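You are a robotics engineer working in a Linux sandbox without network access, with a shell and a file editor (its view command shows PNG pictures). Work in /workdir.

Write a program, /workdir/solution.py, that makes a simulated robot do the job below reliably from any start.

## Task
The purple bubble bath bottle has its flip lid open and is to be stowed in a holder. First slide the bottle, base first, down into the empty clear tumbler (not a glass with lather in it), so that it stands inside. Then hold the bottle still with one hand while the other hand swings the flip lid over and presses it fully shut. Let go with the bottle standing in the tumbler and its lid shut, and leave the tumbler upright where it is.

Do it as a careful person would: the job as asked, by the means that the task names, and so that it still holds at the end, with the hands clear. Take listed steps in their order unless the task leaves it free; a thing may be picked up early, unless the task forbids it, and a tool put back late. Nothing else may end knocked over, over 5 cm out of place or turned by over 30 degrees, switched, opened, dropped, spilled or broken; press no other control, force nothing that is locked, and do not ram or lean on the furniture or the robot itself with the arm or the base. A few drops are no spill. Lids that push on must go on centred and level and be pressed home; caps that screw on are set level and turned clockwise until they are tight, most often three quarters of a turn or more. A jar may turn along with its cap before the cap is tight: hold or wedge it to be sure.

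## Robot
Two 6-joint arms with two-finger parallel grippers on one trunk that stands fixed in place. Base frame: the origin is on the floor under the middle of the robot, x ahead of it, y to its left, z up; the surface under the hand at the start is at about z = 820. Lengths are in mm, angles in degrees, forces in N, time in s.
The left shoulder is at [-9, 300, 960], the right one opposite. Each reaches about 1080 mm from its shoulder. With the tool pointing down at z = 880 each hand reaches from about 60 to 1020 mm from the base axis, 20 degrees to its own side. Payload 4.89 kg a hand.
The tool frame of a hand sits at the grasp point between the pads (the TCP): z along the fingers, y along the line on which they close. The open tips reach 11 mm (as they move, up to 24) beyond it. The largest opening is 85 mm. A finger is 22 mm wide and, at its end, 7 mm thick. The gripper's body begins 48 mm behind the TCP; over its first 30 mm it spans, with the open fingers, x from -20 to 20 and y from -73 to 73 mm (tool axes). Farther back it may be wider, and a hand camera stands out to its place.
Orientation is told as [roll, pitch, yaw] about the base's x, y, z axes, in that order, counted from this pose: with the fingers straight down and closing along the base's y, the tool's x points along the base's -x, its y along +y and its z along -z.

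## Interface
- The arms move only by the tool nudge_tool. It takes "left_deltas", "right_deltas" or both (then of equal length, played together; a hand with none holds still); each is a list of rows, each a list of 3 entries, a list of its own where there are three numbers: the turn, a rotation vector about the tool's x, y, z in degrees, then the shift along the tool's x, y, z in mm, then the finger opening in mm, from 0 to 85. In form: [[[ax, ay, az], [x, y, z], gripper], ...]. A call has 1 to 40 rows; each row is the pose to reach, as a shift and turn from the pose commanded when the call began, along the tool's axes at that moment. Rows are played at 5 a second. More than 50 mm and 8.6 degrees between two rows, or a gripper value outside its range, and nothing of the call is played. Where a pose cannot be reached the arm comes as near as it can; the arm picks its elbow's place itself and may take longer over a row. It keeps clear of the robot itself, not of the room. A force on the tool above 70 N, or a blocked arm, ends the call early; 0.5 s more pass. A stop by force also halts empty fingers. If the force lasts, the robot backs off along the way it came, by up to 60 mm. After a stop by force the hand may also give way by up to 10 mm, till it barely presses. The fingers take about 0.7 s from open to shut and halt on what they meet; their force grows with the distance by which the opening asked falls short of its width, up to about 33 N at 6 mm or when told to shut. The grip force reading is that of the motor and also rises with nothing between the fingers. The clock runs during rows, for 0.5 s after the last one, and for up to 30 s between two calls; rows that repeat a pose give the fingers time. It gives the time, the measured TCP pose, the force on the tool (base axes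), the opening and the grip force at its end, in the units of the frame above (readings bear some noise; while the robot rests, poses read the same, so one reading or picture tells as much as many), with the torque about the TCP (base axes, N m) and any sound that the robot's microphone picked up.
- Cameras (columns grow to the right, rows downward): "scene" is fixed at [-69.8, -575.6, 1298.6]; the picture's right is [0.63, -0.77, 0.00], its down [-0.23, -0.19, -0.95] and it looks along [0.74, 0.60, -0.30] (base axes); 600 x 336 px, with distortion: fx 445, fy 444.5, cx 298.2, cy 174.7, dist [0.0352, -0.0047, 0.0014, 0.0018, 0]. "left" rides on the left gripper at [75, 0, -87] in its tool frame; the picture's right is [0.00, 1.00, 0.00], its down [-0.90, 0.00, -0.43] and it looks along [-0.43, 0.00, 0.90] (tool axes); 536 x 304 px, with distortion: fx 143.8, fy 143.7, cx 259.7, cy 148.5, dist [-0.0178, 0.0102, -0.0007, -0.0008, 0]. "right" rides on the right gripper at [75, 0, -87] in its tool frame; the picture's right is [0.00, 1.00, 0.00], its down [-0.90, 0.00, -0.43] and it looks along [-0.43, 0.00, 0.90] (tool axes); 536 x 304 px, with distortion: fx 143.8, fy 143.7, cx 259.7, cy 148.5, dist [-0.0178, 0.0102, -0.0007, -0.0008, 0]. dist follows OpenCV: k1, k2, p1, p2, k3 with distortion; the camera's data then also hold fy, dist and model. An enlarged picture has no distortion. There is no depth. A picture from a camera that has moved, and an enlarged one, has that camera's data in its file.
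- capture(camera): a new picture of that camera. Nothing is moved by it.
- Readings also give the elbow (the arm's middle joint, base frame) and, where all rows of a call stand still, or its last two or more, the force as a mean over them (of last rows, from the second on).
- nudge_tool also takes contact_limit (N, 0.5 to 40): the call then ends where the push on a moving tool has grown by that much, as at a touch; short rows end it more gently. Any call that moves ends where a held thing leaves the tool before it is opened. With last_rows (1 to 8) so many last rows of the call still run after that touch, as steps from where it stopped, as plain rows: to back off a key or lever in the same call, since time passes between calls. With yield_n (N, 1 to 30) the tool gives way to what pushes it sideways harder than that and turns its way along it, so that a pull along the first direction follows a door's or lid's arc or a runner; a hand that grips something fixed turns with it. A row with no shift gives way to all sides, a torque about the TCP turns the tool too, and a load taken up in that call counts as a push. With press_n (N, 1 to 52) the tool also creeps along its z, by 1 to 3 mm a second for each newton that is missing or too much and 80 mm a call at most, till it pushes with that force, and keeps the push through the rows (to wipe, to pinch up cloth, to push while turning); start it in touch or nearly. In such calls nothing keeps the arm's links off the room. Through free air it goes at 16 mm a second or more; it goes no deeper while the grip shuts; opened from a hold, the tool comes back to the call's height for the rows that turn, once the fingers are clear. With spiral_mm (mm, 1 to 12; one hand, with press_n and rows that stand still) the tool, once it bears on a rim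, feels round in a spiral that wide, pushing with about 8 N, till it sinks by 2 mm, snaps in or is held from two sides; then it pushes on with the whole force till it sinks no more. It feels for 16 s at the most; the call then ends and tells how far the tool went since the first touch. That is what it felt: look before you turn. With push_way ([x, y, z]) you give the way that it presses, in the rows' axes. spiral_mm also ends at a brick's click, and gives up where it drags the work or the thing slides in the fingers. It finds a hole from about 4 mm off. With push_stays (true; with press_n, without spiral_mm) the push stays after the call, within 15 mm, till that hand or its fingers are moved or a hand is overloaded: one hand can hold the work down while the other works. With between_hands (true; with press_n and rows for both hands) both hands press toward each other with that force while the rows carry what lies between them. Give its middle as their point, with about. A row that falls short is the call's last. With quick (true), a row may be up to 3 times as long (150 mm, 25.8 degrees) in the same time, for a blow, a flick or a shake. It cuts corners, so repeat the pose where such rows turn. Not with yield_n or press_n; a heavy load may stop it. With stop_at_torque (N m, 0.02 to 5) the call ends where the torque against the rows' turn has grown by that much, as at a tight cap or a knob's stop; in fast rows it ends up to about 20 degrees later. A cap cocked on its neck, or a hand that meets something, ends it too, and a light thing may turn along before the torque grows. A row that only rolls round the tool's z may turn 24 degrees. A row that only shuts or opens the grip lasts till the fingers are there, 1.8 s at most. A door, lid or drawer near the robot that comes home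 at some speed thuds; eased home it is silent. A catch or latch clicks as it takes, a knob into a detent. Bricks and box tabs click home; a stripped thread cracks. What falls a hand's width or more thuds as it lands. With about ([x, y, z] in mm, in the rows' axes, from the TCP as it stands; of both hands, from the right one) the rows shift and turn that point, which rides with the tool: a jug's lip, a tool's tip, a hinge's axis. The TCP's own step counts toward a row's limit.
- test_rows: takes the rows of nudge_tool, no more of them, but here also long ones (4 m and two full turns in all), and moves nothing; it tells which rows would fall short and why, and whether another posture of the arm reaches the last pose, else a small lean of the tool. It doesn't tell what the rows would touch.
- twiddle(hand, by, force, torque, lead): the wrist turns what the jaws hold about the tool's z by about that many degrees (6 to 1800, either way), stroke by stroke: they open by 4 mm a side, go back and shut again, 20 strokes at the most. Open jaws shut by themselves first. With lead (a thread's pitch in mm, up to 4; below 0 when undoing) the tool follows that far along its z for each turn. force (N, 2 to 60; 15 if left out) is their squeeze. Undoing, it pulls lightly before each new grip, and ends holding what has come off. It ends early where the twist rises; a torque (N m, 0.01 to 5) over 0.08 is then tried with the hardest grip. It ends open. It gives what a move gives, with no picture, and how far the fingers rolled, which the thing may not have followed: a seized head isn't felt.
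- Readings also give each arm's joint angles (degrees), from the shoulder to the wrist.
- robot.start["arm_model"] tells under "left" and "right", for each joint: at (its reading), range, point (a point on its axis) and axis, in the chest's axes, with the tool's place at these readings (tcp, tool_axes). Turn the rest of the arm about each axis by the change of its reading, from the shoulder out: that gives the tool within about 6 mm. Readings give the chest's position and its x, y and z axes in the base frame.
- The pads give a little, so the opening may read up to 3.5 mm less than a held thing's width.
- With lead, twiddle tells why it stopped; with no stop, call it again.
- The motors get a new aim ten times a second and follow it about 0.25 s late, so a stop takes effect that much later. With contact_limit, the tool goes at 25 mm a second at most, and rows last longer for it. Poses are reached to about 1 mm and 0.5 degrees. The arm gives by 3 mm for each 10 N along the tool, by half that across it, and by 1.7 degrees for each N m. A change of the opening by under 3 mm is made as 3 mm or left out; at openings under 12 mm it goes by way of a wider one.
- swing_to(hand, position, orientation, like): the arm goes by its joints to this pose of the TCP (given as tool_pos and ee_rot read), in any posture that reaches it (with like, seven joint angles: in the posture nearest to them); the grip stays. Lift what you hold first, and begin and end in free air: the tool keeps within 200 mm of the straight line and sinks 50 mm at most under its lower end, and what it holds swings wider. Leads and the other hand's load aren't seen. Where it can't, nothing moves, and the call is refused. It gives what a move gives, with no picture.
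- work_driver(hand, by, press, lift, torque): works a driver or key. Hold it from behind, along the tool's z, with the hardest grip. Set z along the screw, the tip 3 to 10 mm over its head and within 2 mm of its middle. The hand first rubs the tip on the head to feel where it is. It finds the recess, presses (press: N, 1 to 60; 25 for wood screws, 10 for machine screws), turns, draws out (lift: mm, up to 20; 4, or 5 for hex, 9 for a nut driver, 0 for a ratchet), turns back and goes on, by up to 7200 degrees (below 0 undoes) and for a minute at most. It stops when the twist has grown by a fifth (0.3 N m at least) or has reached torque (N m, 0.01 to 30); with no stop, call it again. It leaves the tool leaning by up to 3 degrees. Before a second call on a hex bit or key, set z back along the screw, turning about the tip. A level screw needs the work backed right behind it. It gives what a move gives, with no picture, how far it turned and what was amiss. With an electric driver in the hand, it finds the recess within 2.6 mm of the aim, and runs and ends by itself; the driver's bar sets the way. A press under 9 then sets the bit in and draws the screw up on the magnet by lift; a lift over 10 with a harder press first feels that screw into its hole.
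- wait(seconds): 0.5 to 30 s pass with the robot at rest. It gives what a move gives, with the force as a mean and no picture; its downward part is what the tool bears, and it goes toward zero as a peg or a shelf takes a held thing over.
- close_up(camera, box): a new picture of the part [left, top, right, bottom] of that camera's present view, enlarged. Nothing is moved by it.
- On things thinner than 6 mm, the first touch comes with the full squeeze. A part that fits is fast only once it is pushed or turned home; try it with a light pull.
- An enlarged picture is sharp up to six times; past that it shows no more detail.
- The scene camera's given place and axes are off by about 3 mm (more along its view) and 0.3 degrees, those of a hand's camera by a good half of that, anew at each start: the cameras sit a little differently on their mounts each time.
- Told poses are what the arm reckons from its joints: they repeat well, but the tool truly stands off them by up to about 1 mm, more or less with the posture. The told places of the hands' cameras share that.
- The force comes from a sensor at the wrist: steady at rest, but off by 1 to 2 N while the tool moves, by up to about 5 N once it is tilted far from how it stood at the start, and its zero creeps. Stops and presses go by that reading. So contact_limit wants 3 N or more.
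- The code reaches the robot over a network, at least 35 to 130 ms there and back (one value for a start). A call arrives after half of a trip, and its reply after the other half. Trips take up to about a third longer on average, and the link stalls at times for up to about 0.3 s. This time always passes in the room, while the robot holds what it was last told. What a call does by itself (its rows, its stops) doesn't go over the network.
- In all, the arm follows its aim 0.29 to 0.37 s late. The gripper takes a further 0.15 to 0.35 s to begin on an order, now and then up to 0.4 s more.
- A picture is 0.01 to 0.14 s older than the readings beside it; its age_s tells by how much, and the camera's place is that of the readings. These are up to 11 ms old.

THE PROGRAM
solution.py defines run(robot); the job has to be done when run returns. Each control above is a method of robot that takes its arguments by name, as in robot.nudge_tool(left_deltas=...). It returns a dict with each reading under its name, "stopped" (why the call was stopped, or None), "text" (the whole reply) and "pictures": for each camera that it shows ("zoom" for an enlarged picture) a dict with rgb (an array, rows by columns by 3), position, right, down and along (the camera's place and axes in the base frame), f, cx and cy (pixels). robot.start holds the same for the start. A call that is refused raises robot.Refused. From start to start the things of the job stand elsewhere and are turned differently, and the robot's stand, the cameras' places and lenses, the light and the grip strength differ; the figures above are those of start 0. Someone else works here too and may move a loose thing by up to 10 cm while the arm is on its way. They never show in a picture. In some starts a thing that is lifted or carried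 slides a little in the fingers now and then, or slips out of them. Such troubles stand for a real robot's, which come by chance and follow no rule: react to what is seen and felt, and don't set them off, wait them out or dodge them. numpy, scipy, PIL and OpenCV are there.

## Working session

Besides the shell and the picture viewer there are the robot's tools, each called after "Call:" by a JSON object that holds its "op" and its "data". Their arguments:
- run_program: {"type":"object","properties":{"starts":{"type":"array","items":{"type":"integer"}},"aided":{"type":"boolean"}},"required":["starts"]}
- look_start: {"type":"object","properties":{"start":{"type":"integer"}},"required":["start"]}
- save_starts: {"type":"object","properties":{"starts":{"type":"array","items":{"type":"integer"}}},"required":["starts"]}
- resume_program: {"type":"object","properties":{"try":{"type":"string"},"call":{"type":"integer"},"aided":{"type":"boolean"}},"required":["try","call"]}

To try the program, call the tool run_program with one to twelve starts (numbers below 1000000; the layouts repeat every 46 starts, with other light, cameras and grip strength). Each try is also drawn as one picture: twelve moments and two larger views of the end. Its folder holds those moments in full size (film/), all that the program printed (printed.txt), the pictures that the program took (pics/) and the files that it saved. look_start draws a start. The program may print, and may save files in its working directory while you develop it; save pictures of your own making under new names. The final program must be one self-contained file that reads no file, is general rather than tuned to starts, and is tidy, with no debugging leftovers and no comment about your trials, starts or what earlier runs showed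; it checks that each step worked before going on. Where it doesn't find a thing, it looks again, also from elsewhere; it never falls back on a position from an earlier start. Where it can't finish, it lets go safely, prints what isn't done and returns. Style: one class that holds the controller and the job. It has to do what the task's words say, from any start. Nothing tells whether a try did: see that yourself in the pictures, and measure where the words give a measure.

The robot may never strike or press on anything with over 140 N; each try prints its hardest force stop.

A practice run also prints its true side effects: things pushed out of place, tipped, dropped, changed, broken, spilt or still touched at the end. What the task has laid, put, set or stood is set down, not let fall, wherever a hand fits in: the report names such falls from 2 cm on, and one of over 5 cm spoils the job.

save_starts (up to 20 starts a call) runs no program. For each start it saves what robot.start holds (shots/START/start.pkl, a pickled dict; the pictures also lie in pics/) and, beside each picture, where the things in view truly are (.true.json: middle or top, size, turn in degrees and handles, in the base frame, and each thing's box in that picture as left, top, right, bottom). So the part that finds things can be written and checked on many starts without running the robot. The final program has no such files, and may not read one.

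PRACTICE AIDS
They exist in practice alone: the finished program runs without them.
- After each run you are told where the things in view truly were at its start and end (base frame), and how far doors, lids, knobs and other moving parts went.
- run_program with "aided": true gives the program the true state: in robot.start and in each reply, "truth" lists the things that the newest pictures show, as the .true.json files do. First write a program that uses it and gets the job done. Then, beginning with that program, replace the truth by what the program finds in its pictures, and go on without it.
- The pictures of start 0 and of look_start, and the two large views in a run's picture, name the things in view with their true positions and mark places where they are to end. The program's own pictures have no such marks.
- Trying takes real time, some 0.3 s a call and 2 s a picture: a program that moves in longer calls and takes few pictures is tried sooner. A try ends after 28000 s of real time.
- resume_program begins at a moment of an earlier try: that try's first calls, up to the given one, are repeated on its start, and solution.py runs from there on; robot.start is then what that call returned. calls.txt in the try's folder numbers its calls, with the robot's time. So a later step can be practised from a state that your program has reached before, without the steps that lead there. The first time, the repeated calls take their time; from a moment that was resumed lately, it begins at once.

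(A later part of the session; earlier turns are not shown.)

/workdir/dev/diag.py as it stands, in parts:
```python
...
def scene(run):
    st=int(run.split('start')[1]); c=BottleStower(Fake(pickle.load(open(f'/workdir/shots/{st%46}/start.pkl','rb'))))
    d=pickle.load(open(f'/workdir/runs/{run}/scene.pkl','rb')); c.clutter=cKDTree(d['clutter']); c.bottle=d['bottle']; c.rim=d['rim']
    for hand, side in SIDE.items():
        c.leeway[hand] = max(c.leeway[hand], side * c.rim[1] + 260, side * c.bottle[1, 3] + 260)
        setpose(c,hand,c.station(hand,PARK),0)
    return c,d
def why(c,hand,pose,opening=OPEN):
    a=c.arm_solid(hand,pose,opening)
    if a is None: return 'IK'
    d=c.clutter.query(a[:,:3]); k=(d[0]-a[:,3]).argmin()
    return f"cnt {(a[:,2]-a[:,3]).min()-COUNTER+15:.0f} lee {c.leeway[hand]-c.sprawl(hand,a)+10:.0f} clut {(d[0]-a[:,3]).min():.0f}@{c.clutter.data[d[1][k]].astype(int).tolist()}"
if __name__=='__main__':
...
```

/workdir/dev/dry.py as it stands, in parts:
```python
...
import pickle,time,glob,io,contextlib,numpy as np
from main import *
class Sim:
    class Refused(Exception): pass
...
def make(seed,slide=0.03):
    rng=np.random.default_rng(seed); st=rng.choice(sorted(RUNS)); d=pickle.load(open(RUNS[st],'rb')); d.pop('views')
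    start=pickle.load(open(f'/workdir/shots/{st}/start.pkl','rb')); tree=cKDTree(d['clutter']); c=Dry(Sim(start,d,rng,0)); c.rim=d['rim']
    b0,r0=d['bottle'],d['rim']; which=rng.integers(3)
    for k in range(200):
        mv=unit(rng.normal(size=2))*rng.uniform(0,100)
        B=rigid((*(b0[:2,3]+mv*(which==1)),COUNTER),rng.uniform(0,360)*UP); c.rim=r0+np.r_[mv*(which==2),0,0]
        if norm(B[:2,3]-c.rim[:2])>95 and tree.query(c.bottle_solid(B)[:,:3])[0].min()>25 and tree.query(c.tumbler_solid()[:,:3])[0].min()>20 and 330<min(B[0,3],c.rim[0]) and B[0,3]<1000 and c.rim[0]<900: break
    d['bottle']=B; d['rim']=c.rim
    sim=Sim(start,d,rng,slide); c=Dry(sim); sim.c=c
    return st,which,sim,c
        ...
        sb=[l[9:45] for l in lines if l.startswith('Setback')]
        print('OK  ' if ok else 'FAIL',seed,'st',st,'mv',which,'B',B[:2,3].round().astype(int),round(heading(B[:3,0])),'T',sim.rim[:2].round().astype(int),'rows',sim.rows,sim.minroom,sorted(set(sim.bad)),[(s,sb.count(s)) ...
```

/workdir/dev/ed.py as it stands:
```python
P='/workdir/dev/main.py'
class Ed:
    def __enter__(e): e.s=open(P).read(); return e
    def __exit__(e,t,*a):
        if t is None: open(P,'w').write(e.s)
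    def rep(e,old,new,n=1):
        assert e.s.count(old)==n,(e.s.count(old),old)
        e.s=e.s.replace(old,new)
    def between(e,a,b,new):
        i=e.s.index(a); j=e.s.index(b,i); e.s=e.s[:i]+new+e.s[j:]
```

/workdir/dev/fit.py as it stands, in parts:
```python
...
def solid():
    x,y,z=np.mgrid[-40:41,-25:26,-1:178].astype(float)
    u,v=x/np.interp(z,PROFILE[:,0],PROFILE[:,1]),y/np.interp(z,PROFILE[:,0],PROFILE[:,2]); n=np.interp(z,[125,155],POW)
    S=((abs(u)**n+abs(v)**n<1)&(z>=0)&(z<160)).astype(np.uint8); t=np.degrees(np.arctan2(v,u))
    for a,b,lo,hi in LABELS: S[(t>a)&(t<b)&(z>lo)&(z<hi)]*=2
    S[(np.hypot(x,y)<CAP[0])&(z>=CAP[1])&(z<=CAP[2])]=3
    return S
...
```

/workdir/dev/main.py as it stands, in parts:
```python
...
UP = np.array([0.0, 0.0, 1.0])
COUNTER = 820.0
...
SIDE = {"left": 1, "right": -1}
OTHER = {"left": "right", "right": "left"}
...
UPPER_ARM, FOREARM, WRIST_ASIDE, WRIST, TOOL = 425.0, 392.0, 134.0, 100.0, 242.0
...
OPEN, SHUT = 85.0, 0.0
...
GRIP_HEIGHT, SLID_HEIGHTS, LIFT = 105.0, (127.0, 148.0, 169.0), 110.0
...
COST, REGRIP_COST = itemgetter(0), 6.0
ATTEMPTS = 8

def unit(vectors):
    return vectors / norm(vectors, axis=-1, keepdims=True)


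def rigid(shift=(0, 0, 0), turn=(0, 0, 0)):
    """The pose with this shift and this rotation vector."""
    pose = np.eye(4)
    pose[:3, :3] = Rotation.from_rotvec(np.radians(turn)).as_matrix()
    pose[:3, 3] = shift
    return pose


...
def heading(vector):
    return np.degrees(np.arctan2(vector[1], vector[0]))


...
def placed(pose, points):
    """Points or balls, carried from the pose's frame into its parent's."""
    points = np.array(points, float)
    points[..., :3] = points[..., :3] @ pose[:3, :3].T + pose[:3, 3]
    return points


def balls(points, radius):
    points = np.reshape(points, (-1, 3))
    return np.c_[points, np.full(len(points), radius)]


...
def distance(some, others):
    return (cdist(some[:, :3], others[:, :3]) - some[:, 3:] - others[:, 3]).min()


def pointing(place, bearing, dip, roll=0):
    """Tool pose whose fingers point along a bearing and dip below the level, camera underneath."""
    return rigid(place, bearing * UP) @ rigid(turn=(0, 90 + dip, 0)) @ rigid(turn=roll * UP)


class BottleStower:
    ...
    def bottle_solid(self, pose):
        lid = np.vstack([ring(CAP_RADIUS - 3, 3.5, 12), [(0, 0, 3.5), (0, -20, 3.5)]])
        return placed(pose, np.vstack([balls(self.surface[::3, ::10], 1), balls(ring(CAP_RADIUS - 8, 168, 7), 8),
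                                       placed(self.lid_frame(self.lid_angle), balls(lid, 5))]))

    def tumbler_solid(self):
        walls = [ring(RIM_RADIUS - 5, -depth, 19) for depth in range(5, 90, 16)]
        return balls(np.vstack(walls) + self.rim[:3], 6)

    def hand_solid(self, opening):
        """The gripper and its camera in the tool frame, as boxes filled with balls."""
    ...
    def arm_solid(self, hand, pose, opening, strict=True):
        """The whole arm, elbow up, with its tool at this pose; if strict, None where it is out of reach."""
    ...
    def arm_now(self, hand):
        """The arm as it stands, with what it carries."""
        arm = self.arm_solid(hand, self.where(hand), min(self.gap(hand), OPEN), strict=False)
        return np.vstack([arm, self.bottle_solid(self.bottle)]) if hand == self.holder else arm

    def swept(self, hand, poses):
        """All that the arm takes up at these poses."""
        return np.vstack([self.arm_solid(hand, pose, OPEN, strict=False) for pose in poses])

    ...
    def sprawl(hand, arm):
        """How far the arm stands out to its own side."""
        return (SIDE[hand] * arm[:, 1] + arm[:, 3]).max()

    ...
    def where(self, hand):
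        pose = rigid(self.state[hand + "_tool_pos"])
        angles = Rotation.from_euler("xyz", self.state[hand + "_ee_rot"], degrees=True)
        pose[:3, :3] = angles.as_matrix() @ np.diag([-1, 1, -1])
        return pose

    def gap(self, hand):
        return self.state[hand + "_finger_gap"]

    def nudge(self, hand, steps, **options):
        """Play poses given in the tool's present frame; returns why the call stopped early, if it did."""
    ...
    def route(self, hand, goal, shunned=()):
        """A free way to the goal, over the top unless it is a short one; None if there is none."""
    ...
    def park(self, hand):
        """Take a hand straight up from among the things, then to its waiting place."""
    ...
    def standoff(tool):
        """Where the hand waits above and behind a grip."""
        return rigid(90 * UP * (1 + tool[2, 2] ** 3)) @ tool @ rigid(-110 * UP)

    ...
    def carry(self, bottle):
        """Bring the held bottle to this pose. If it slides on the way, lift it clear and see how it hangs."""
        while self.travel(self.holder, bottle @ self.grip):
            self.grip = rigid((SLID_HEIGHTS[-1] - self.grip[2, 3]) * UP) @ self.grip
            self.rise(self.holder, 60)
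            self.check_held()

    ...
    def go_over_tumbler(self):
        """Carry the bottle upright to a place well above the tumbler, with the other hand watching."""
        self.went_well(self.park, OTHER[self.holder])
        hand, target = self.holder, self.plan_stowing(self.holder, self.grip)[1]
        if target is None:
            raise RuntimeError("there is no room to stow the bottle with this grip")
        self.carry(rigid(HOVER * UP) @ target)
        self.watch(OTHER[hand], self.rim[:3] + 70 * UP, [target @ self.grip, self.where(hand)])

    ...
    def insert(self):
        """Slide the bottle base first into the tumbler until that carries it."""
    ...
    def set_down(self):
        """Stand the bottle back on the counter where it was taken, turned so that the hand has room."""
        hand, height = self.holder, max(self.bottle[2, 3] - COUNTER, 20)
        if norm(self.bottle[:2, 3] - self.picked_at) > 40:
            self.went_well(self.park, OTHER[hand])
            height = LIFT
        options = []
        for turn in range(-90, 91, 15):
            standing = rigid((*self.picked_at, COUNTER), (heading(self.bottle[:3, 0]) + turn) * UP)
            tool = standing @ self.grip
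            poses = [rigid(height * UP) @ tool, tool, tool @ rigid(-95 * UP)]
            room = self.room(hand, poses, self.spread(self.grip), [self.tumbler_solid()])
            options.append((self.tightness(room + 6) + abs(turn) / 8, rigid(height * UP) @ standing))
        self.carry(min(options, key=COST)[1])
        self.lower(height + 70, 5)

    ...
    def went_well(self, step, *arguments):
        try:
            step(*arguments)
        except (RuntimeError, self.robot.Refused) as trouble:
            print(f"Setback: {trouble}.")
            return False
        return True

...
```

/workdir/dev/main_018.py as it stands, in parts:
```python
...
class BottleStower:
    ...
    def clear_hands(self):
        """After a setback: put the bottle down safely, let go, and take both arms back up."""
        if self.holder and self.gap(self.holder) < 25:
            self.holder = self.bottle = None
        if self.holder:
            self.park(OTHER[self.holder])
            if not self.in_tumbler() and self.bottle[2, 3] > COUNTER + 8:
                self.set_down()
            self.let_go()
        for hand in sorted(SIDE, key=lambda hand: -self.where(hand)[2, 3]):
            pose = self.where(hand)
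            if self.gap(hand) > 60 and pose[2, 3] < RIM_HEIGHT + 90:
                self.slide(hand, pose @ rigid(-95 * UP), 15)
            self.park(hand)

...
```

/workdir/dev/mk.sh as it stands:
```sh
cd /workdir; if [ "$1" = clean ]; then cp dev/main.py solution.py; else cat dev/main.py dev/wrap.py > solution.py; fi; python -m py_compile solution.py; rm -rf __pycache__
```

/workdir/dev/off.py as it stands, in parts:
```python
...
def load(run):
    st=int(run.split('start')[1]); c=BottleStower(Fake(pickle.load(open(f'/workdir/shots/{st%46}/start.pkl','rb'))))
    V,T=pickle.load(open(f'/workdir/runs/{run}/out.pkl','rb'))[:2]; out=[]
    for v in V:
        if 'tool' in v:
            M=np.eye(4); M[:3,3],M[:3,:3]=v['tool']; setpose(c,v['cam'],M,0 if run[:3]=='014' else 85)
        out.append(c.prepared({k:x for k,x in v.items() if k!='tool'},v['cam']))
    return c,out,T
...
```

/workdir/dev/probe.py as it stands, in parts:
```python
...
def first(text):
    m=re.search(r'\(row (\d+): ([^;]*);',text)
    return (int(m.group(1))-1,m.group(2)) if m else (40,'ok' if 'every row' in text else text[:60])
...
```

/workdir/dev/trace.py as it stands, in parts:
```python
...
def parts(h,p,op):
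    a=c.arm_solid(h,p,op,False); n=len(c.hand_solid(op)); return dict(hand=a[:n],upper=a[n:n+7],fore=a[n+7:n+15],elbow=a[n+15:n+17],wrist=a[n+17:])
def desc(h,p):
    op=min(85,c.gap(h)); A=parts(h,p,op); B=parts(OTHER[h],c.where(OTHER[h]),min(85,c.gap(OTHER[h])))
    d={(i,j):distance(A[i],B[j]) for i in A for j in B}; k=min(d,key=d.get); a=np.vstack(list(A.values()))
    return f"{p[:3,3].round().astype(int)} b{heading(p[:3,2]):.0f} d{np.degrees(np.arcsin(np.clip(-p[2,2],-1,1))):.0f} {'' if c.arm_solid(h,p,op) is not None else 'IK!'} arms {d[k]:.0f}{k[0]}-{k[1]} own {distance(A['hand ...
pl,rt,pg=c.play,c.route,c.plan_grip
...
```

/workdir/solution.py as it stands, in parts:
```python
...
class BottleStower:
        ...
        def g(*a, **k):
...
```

View /workdir/runs/033_start69/film.png

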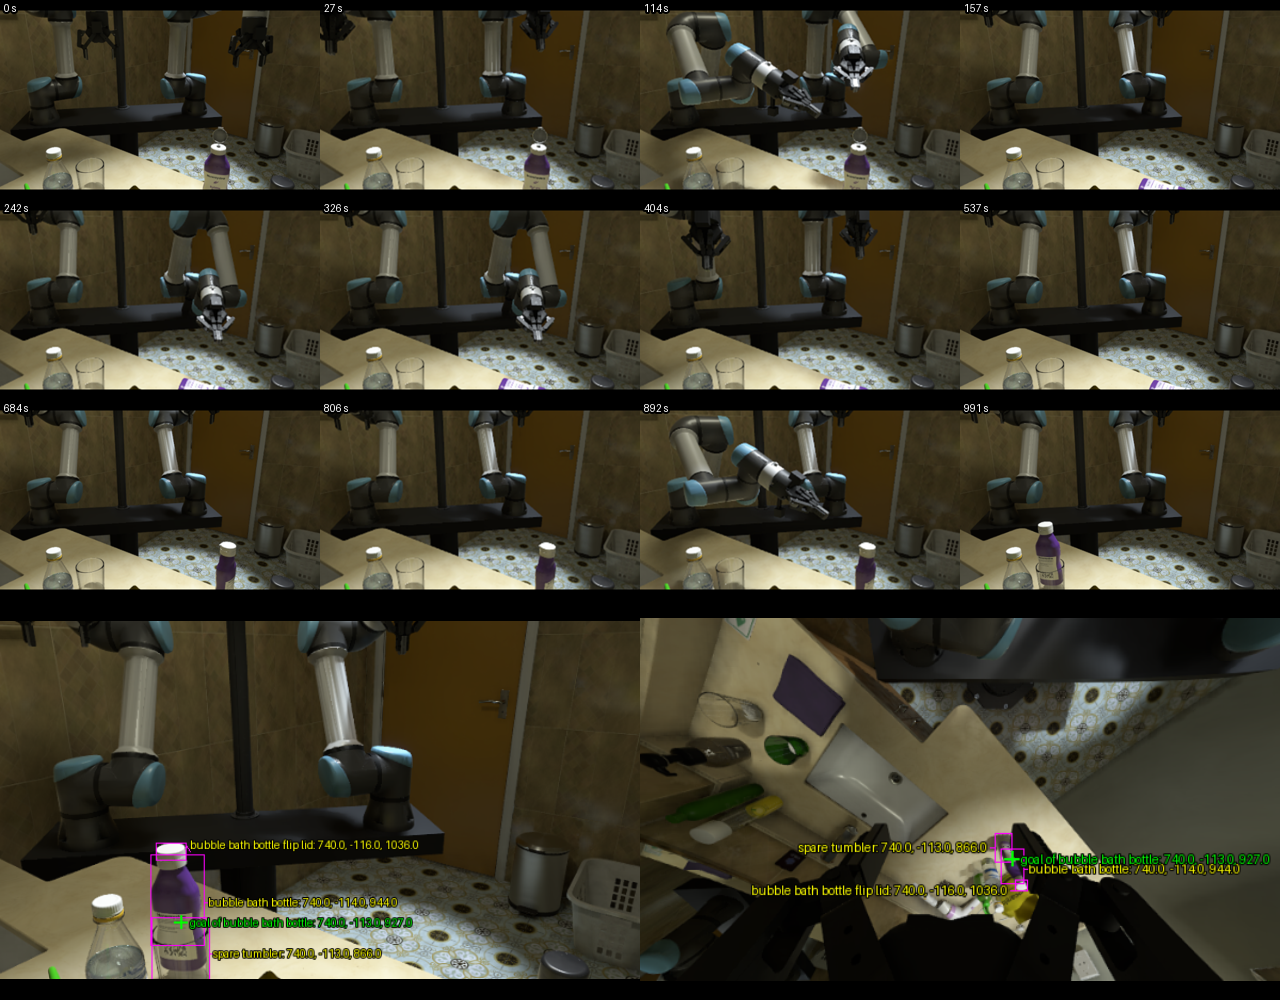

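```bash
cd /workdir && python - <<'EOF'
import json,glob,collections
st=collections.defaultdict(dict)
for k in range(34):
    for f in glob.glob(f'shots/{k}/pics/*.true.json')+glob.glob(f'shots/{k}/*.true.json'):
        d=json.load(open(f)); L=d if isinstance(d,list) else d.get('things',d)
        for t in L:
            if t['name'] in ('wall cabinet mirror door','tap lever','water bottle','spare tumbler','bubble bath bottle') or 'cabinet' in t['name']: st[k][t['name']]=t
for k in range(34):
    s=st[k]; g=lambda n:[int(v) for v in s[n]['centre'][:2]] if n in s else None
    print(k,'cab',g('wall cabinet mirror door'),'tap',g('tap lever'),'water',g('water bottle'),'B',g('bubble bath bottle'),'T',g('spare tumbler'))
print({a:b for a,b in st[23].get('wall cabinet mirror door',{}).items()})
EOF
sed -n 91,98p runs/033_start51/calls.txt; wc -l /tmp/dry_a.txt;  grep -v "\[\] \[\] " /tmp/dry_a.txt | grep -v "\[\] \[('the bottle has slid too far in the f', 1)\] " | cut -c1-220
cat > dev/exp_self.py <<'EOF'


def run(robot):
    c = BottleStower(robot); s = robot.start
    for h in SIDE: print(h, s[h+'_tool_pos'], s[h+'_ee_rot'], s[h+'_joint angles'], s[h+'_finger_gap'], s[h+'_force'])
    print([l for l in s['text'].split('\n') if 'reach' in l])
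    a, b = c.arm_now('left'), c.arm_now('right')
    D = cdist(a[:, :3], b[:, :3]) - a[:, 3:] - b[:, 3]; i, j = np.unravel_index(D.argmin(), D.shape); print(D.min(), i - len(a), j - len(b), a[i], b[j])
EOF
cat dev/main.py dev/exp_self.py > solution.py
```

```text
0 cab None tap None water None B [581, -44] T [508, -206]
1 cab None tap None water None B [825, 131] T [559, -97]
2 cab None tap None water [870, -170] B [759, -57] T [508, -223]
3 cab None tap None water None B [794, 241] T [513, -125]
4 cab None tap None water None B [689, -155] T [390, -420]
5 cab None tap None water [685, 495] B [372, 472] T [354, 284]
6 cab None tap None water [834, -205] B [840, 58] T [510, -112]
7 cab None tap None water None B [572, -279] T [522, -158]
8 cab None tap None water [685, 495] B [573, 330] T [430, 405]
9 cab None tap None water None B [644, -35] T [537, -283]
10 cab [391, 587] tap None water None B [903, 61] T [843, -52]
11 cab None tap None water None B [687, -68] T [405, -274]
12 cab None tap None water [685, 445] B [415, 169] T [366, 21]
13 cab None tap None water None B [873, 67] T [608, -222]
14 cab None tap None water None B [735, -98] T [409, -253]
15 cab None tap None water [870, -170] B [899, 93] T [588, 11]
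16 cab [41, 937] tap None water None B [471, 633] T [488, 199]
17 cab None tap None water None B [817, -78] T [679, 0]
18 cab None tap None water [685, 495] B [563, 324] T [552, 428]
19 cab None tap None water None B [653, -85] T [767, 0]
20 cab None tap None water [870, -170] B [829, -16] T [483, -242]
21 cab None tap None water None B [926, 52] T [762, -15]
22 cab None tap None water None B [678, -158] T [753, 12]
23 cab None tap None water None B [844, 231] T [740, -113]
24 cab [762, 634] tap None water None B [836, 35] T [853, 202]
25 cab None tap None water None B [867, 28] T [666, -38]
26 cab [762, 634] tap None water None B [726, 159] T [530, -204]
27 cab None tap None water None B [526, 555] T [481, 150]
28 cab [727, 598] tap None water [834, -205] B [979, 183] T [665, -93]
29 cab None tap None water None B [707, -48] T [516, -55]
30 cab None tap None water [685, 495] B [420, 445] T [394, 237]
31 cab [762, 634] tap None water None B [910, 267] T [689, 14]
32 cab None tap None water None B [502, -129] T [412, -397]
33 cab None tap None water [685, 495] B [539, 613] T [349, 377]
{}
91 175.2 s nudge_tool
92 175.4 s close_up
93 175.5 s close_up
94 175.7 s close_up
95 180.6 s nudge_tool
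96 182.1 s nudge_tool
97 185.9 s nudge_tool
98 188.9 s nudge_tool
84 /tmp/dry_a.txt
OK   19 st 20 mv 1 B [835 -13] 112 T [ 482 -242] rows 520 (25, 'clutter slide/close_on') ['IK slide/back_out'] [] 22s
```

Call:
{"op": "resume_program", "data": {"try": "033_start51", "call": 97, "aided": true}}

```text
start 51: the program ran to its end; ended at 186 s after 3 calls; force stops 0; side effects: none; picture: runs/034_start51/film.png
truly, at the start (base frame, mm): bubble bath bottle middle [372.0, 472.0, 908.0], turned -45.0 degrees; spare tumbler middle [354.0, 284.0, 866.0], turned -100.0 degrees; bubble bath bottle flip lid middle [393.0, 493.0, 1014.0], turned to 110.0 degrees (shut 0.0, open 150.0); lid middle [395.0, 750.0, 964.0], turned -90.0 degrees; white lid middle [685.0, 495.0, 1030.0], turned -60.0 degrees; deodorant can middle [395.0, 750.0, 897.0], turned -90.0 degrees
truly, at the end (base frame, mm): bubble bath bottle middle [352.0, 286.0, 943.0], turned -108.0 degrees; spare tumbler middle [353.0, 285.0, 866.0], turned -99.0 degrees; bubble bath bottle flip lid middle [381.0, 278.0, 1050.0], turned to 110.7 degrees (shut 0.0, open 150.0)
truly, parts that move: bubble bath bottle flip lid turns from 0 (shut) to 150 (open) degrees: 110 at the start, 110 to 110.7 on the way, 110.7 at the end; foam soap pump slides from 0 (shut) to 15 (open) mm: -0 at the start, -0 to -0 on the way, -0 at the end; tap lever turns from 0 (shut) to 25 (open) degrees: -0 at the start, -0 to -0 on the way, -0 at the end; temperature lever turns from -45 (shut) to 45 (open) degrees: -3 at the start, -3 to -3 on the way, -3 at the end; socket lid turns from 0 (shut) to 100 (open) degrees: -0 at the start, -0 to -0 on the way, -0 at the end; top right drawer slides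 from 0 (shut) to 380 (open) mm: 0 at the start, 0 to 0 on the way, 0 at the end
left [158.8, 127.5, 1235.4] [21.3, -46.6, 1.3] [79.2, -15.8, 0.0, 97.4, 60.6, 136.7, 98.9] 0.0 [-3.1, -1.7, -1.6]
right [319.2, 185.7, 1090.3] [-0.9, -66.4, 72.7] [46.5, 13.1, 0.0, 121.8, 199.1, 67.0, -11.1] 69.2 [2.1, 7.6, -0.3]
["left hand out of reach, approached as far as the arm can: row 14 (row 14: the arm would meet the robot's body; short by 28.0 mm and 3.0 degrees)"]
100.45742064635701 -24 -1 [ 145.58413701   93.9334012  1248.61455298   17.        ] [ 249.63313989  -24.87105239 1187.17251348   52.        ]
```

```bash
cd /workdir && cat > /tmp/p6.py <<'EOF'
import sys; sys.path.insert(0,'/workdir/dev')
from probe import *
P+=pickle.load(open('/workdir/runs/032_start27/probe.pkl','rb'))
pose=lambda p,r: rigid(p)@rigid(turn=(Rotation.from_euler('xyz',r,degrees=True)*Rotation.from_matrix(np.diag([-1,1,-1]))).as_rotvec(degrees=True))
n=len(c.hand_solid(0)); S=[c.arm_solid('left',pose([158.8, 127.5, 1235.4],[21.3, -46.6, 1.3]),0,False)]; F=[]
for hand,other,way,text in P:
    k,why=first(text)
    if 'body' in why:
        a=c.arm_solid(hand,way[k],0,False)
        if distance(a[:n],a[n:n+7])>30: S.append(a)
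    F+=[c.arm_solid(hand,p,0,False) for p in way[:max(k-1,0)][::-4]]
for x0 in (-120,-90,-60,-30,0):
    d=lambda a: round((norm(a[:,:2]-(x0,0),axis=1)-a[:,3]).min())
    print(x0,'stop',sorted(map(d,S)),'free',sorted(map(d,F))[:12])
import pickle
fits=pickle.load(open('/workdir/runs/033_start69/fits.pkl','rb')); B=[f for f in fits if f['call']==111][0]['bottle']
tool=B@pointing(105*UP,90,22)@rigid(-5*UP); so=c.standoff(tool); print(so[:3,3]); so[:3,3]=(847,277,955); a=c.arm_solid('left',so,0,False); e=a[:,:2]@unit(np.ones(2))+a[:,3]; print(e.max(),a[e.argmax()])
EOF
python /tmp/p6.py
```

```text
-120 stop [37, 42, 43, 48, 49, 54, 55, 56, 59, 63, 70, 233, 263] free [-4, 8, 8, 13, 17, 20, 23, 24, 25, 26, 26, 27]
-90 stop [7, 14, 18, 21, 24, 26, 28, 29, 35, 42, 49, 211, 246] free [-19, -11, 2, 3, 6, 7, 9, 10, 10, 12, 13, 14]
-60 stop [-23, -16, -11, -4, -4, 0, 3, 14, 15, 21, 29, 191, 229] free [-18, -16, -16, -10, -5, -1, -1, 0, 1, 1, 3, 3]
-30 stop [-48, -45, -41, -33, -29, -28, -26, -7, 7, 13, 17, 173, 213] free [-32, -23, -22, -20, -18, -15, -14, -12, -11, -11, -9, -9]
0 stop [-40, -38, -32, -27, -26, -21, -17, -16, -13, -6, 11, 158, 196] free [-48, -46, -45, -43, -41, -39, -39, -29, -28, -28, -27, -27]
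[863.86887018 280.22663354 965.54655547]
941.726855519778 [ 773.36234658  487.72986643 1197.62422531   50.        ]
```

```bash
cd /workdir
cat > /tmp/e4.py <<'EOF'
import sys; sys.path.insert(0,'/workdir/dev')
from ed import Ed
with Ed() as e:
    e.rep('''# Walls are not looked for, so the arms keep this near to the middle unless the work lies farther out
LEEWAY = 565.0
''','''# Walls are not looked for, so the arms keep behind a fence, which gives way only where the work lies far out:
# the bearings of its sides, their least distance from the robot, and their least distance beyond the work
FENCE_BEARINGS = np.radians((-90, -45, 0, 45, 90))
FENCE, FENCE_BEYOND = np.array([565, 870, 820, 870, 565]), np.array([225, 60, 100, 60, 225])
''')
    e.rep('''LENS_IN_TOOL = np.array([75.0, 0.0, -87.0])
''','''LENS_IN_TOOL = np.array([75.0, 0.0, -87.0])
MAST, MAST_RADIUS = np.array([-110.0, 0.0]), 70.0
''')
    e.rep('''        self.leeway = {hand: max(LEEWAY, self.sprawl(hand, self.arm_solid(hand, self.where(hand), OPEN, False)) + 10)
                       for hand in SIDE}
''','''        self.fence = np.max([FENCE, *(self.sprawl(self.swept(hand, [self.where(hand)])) + 10 for hand in SIDE)], 0)
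''')
    e.rep('''    def sprawl(hand, arm):
        """How far the arm stands out to its own side."""
        return (SIDE[hand] * arm[:, 1] + arm[:, 3]).max()
''','''    def sprawl(solid):
        """How far a solid stands out toward each side of the fence."""
        return (solid[:, :2] @ (np.cos(FENCE_BEARINGS), np.sin(FENCE_BEARINGS)) + solid[:, 3:]).max(0)
''')
    e.rep('''                        self.leeway[hand] - self.sprawl(hand, arm) + 10)
''','''                        (self.fence - self.sprawl(arm)).min() + 10,
                        (norm(arm[:, :2] - MAST, axis=1) - arm[:, 3]).min() - MAST_RADIUS)
''')
    e.rep('''"""The least distance from the arm and its load to itself, the counter, the clutter and these things."""''',
          '''"""The least distance from the arm and its load to the robot, the room and these things."""''')
    e.rep('''arm[split:split + 15]''','''arm[split:split + 16]''')
    e.rep('''                          balls(np.linspace(base, elbow, 7) + WRIST_ASIDE * inward, 62),
''','''                          balls([base, *np.linspace(base, elbow, 7) + WRIST_ASIDE * inward], 62),
''')
    e.rep('''        for hand, side in SIDE.items():
            self.leeway[hand] = max(self.leeway[hand], side * self.rim[1] + 260, side * self.bottle[1, 3] + 260)
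''','''        work = np.vstack([self.tumbler_solid(), self.bottle_solid(self.bottle)])
        self.fence = np.maximum(self.fence, self.sprawl(work) + FENCE_BEYOND)
''')
    e.rep('''            if stopped and ("contact_limit" in options or hand == self.holder and "left the tool" in stopped):
                return True
''','''            if stopped and hand == self.holder and "left the tool" in stopped:
                self.nudge(hand, [np.eye(4)] * 5)
                return True
            if stopped and "contact_limit" in options:
                return True
''')
    e.rep('''        if hand == self.holder:
            self.bottle = self.where(hand) @ inv(self.grip)
        return self.state["stopped"]
''','''        if self.holder and self.gap(self.holder) < 25:
            self.holder = self.bottle = None
            raise RuntimeError("the bottle has slipped out of the hand")
        if hand == self.holder:
            self.bottle = self.where(hand) @ inv(self.grip)
        return self.state["stopped"]
''')
    e.rep('''        """Make sure that the bottle is in the hand, and measure how it sits there."""
        if self.gap(self.holder) < 25:
            self.holder = self.bottle = None
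            raise RuntimeError("the bottle is not in the hand")
''','''        """Measure how the bottle sits in the hand."""
''')
    e.rep('''        if self.holder and self.gap(self.holder) < 25:
            self.holder = self.bottle = None
        if self.holder:
            if not self.in_tumbler''','''        if self.holder:
            if not self.in_tumbler''')
EOF
python /tmp/e4.py && grep -n "leeway\|LEEWAY" dev/main.py; sed -i "s/ lee {c.leeway\[h\]-c.sprawl(h,a)+10:.0f}/ lee {(c.fence-c.sprawl(a)+10).round()}/; s/upper=a\[n:n+7\],fore=a\[n+7:n+15\],elbow=a\[n+15:n+17\],wrist=a\[n+17:\]/upper=a[n:n+8],fore=a[n+8:n+16],elbow=a[n+16:n+18],wrist=a[n+18:]/" dev/trace.py
python - <<'EOF'
s=open('/workdir/dev/diag.py').read()
s=s.replace("        c.leeway[hand] = max(c.leeway[hand], side * c.rim[1] + 260, side * c.bottle[1, 3] + 260)\n","        c.fence=np.maximum(c.fence,c.sprawl(np.vstack([c.tumbler_solid(),c.bottle_solid(c.bottle)]))+FENCE_BEYOND)\n").replace("c.leeway[hand]-c.sprawl(hand,a)+10","(c.fence-c.sprawl(a)).min()+10")
open('/workdir/dev/diag.py','w').write(s)
EOF
cat dev/lie.py; wc -l /tmp/dry_a.txt; pkill -f dry.py; cp /tmp/dry_a.txt /tmp/dry_old.txt; grep -v "\[\] \[\] " /tmp/dry_a.txt | grep -v "\[\] \[('the bottle has slid too far in the f', 1)\] " | cut -c1-220
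```

```text
import sys; sys.path.insert(0,'/workdir/dev')
from cl import *
import glob
def describe(c,h,g,w):
    return f"{h} h{g[2,3]:.0f} b{heading(g[:3,2]):.0f} dip {np.degrees(np.arcsin(-g[2,2])):.0f} cost {c.plan_cost:.1f} allow {c.allowance}"+('' if w is None else f" drag to {placed(w[-1]@c.bottle,90*UP).round()[:2]} turn {turn_of(w[-1])[2]:.0f} n{len(w)}")
def solve(c):
    out=[]
    for k in range(4):
        t=time.time()
        try: h,g,w=c.plan_grip()
        except RuntimeError as e: out.append(f'FAIL {time.time()-t:.0f}s'); return False,out
        out.append(describe(c,h,g,w)+f' {time.time()-t:.0f}s')
        if w is None: return True,out
        c.bottle=w[-1]@c.bottle
    return False,out
if __name__=='__main__':
  for run in ('018_start1','018_start2'):
    c,d=scene(run); c.first_place=c.bottle[:2,3]; f=sorted(glob.glob(f'/workdir/runs/{run}/scene1*.pkl'))[0]; d=pickle.load(open(f,'rb')); c.clutter=cKDTree(d['clutter']); c.rim=d['rim']; c.lid_angle=0
    c.bottle=[x for x in pickle.load(open(f'/workdir/runs/{run}/fits.pkl','rb')) if x['name']=='check_bottle' and x['bottle'][2,2]<.5][0]['bottle']
    print(run,*solve(c))
126 /tmp/dry_a.txt
OK   19 st 20 mv 1 B [835 -13] 112 T [ 482 -242] rows 520 (25, 'clutter slide/close_on') ['IK slide/back_out'] [] 22s
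```

```bash
cd /workdir && cat > /tmp/e5.py <<'EOF'
import sys; sys.path.insert(0,'/workdir/dev')
from ed import Ed
with Ed() as e:
    e.rep('''        self.went_well(self.park, OTHER[self.holder])
        hand, target''','''        self.park(OTHER[self.holder])
        hand, target''')
    e.rep('''> 40:
            self.went_well(self.park, OTHER[hand])
            height = LIFT
''','''> 40:
            height = LIFT
''')
    e.rep('''        self.carry(min(options, key=COST)[1])
''','''        above = min(options, key=COST)[1]
        if distance(self.swept(hand, [above @ self.grip]), self.arm_now(OTHER[hand])) < 30 \\
                or not self.route(hand, above @ self.grip):
            self.park(OTHER[hand])
        self.carry(above)
''')
    e.rep('ATTEMPTS = 8','ATTEMPTS = 12')
s=open('/workdir/dev/dry.py').read()
s=s.replace('''    d['bottle']=B; d['rim']=c.rim
''','''    first=None
    if seed>=1000:
        first=B[:2,3].copy()
        while True:
            p=first+rng.uniform(0,1)*(c.rim[:2]-first); a=rng.uniform(0,360); u=np.array([np.cos(np.radians(a)),np.sin(np.radians(a))]); mid=p+rng.uniform(60,140)*u
            B=rigid((*mid,COUNTER+21),(a+90+rng.normal(0,15))*UP)@rigid(turn=(90,0,0))@rigid(-90*UP)@rigid(turn=rng.choice([0,180])*UP); s=c.bottle_solid(B)
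            if tree.query(s[:,:3])[0].min()>10 and distance(s,c.tumbler_solid())>3 and mid[0]>330: break
    d['bottle']=B; d['rim']=c.rim
''').replace('''sim.c=c
    return''','''sim.c=c; c.first_place=first
    return''').replace("B[:2,3].round().astype(int),round(heading(B[:3,0]))","placed(B,90*UP)[:2].round().astype(int),round(heading(B[:3,0]))")
s=s.replace("from main import *","from main import *\nimport main; main.ATTEMPTS=6")
open('/workdir/dev/dry.py','w').write(s)
EOF
python /tmp/e5.py && sh dev/mk.sh && (nohup python dev/dry.py 0 300 > /tmp/dry_a.txt 2>&1 &) && (nohup python dev/dry.py 1000 1200 > /tmp/dry_b.txt 2>&1 &); sleep 560; wc -l /tmp/dry_?.txt
```

```text
  22 /tmp/dry_a.txt
  24 /tmp/dry_b.txt
  46 total
```

```bash
cd /workdir; wc -l /tmp/dry_a.txt /tmp/dry_b.txt; pgrep -af dry.py; grep -v "\[\] \[\] " /tmp/dry_?.txt | grep -v "\[\] \[('the bottle has slid too far in the f', 1)\] " | cut -c1-220
```

```text
  24 /tmp/dry_a.txt
  24 /tmp/dry_b.txt
  48 total
/tmp/dry_b.txt:FAIL 1003 st 10 mv 0 B [935 -33] -133 T [843 -53] rows 1330 (50, 'clutter travel/watch') [] [('there is no room to take hold of the', 6)] 5s
/tmp/dry_b.txt:OK   1004 st 24 mv 0 B [758 160] 61 T [852 202] rows 865 (39, 'clutter slide/back_out') [] [('there is no room to stow the bottle ', 1)] 30s
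/tmp/dry_b.txt:OK   1008 st 12 mv 0 B [434 228] 134 T [363  19] rows 754 (47, 'arms slide/swing_lid') [] [('the right arm has no free way.', 5)] 28s
/tmp/dry_b.txt:OK   1011 st 9 mv 0 B [ 664 -160] -62 T [ 533 -282] rows 780 (13, 'clutter travel/close_on') [] [('there is no room to stow the bottle ', 1)] 16s
/tmp/dry_b.txt:OK   1020 st 29 mv 1 B [ 567 -199] 17 T [513 -57] rows 813 (4, 'clutter slide/close_on') [] [('there is no room to stow the bottle ', 1)] 55s
```

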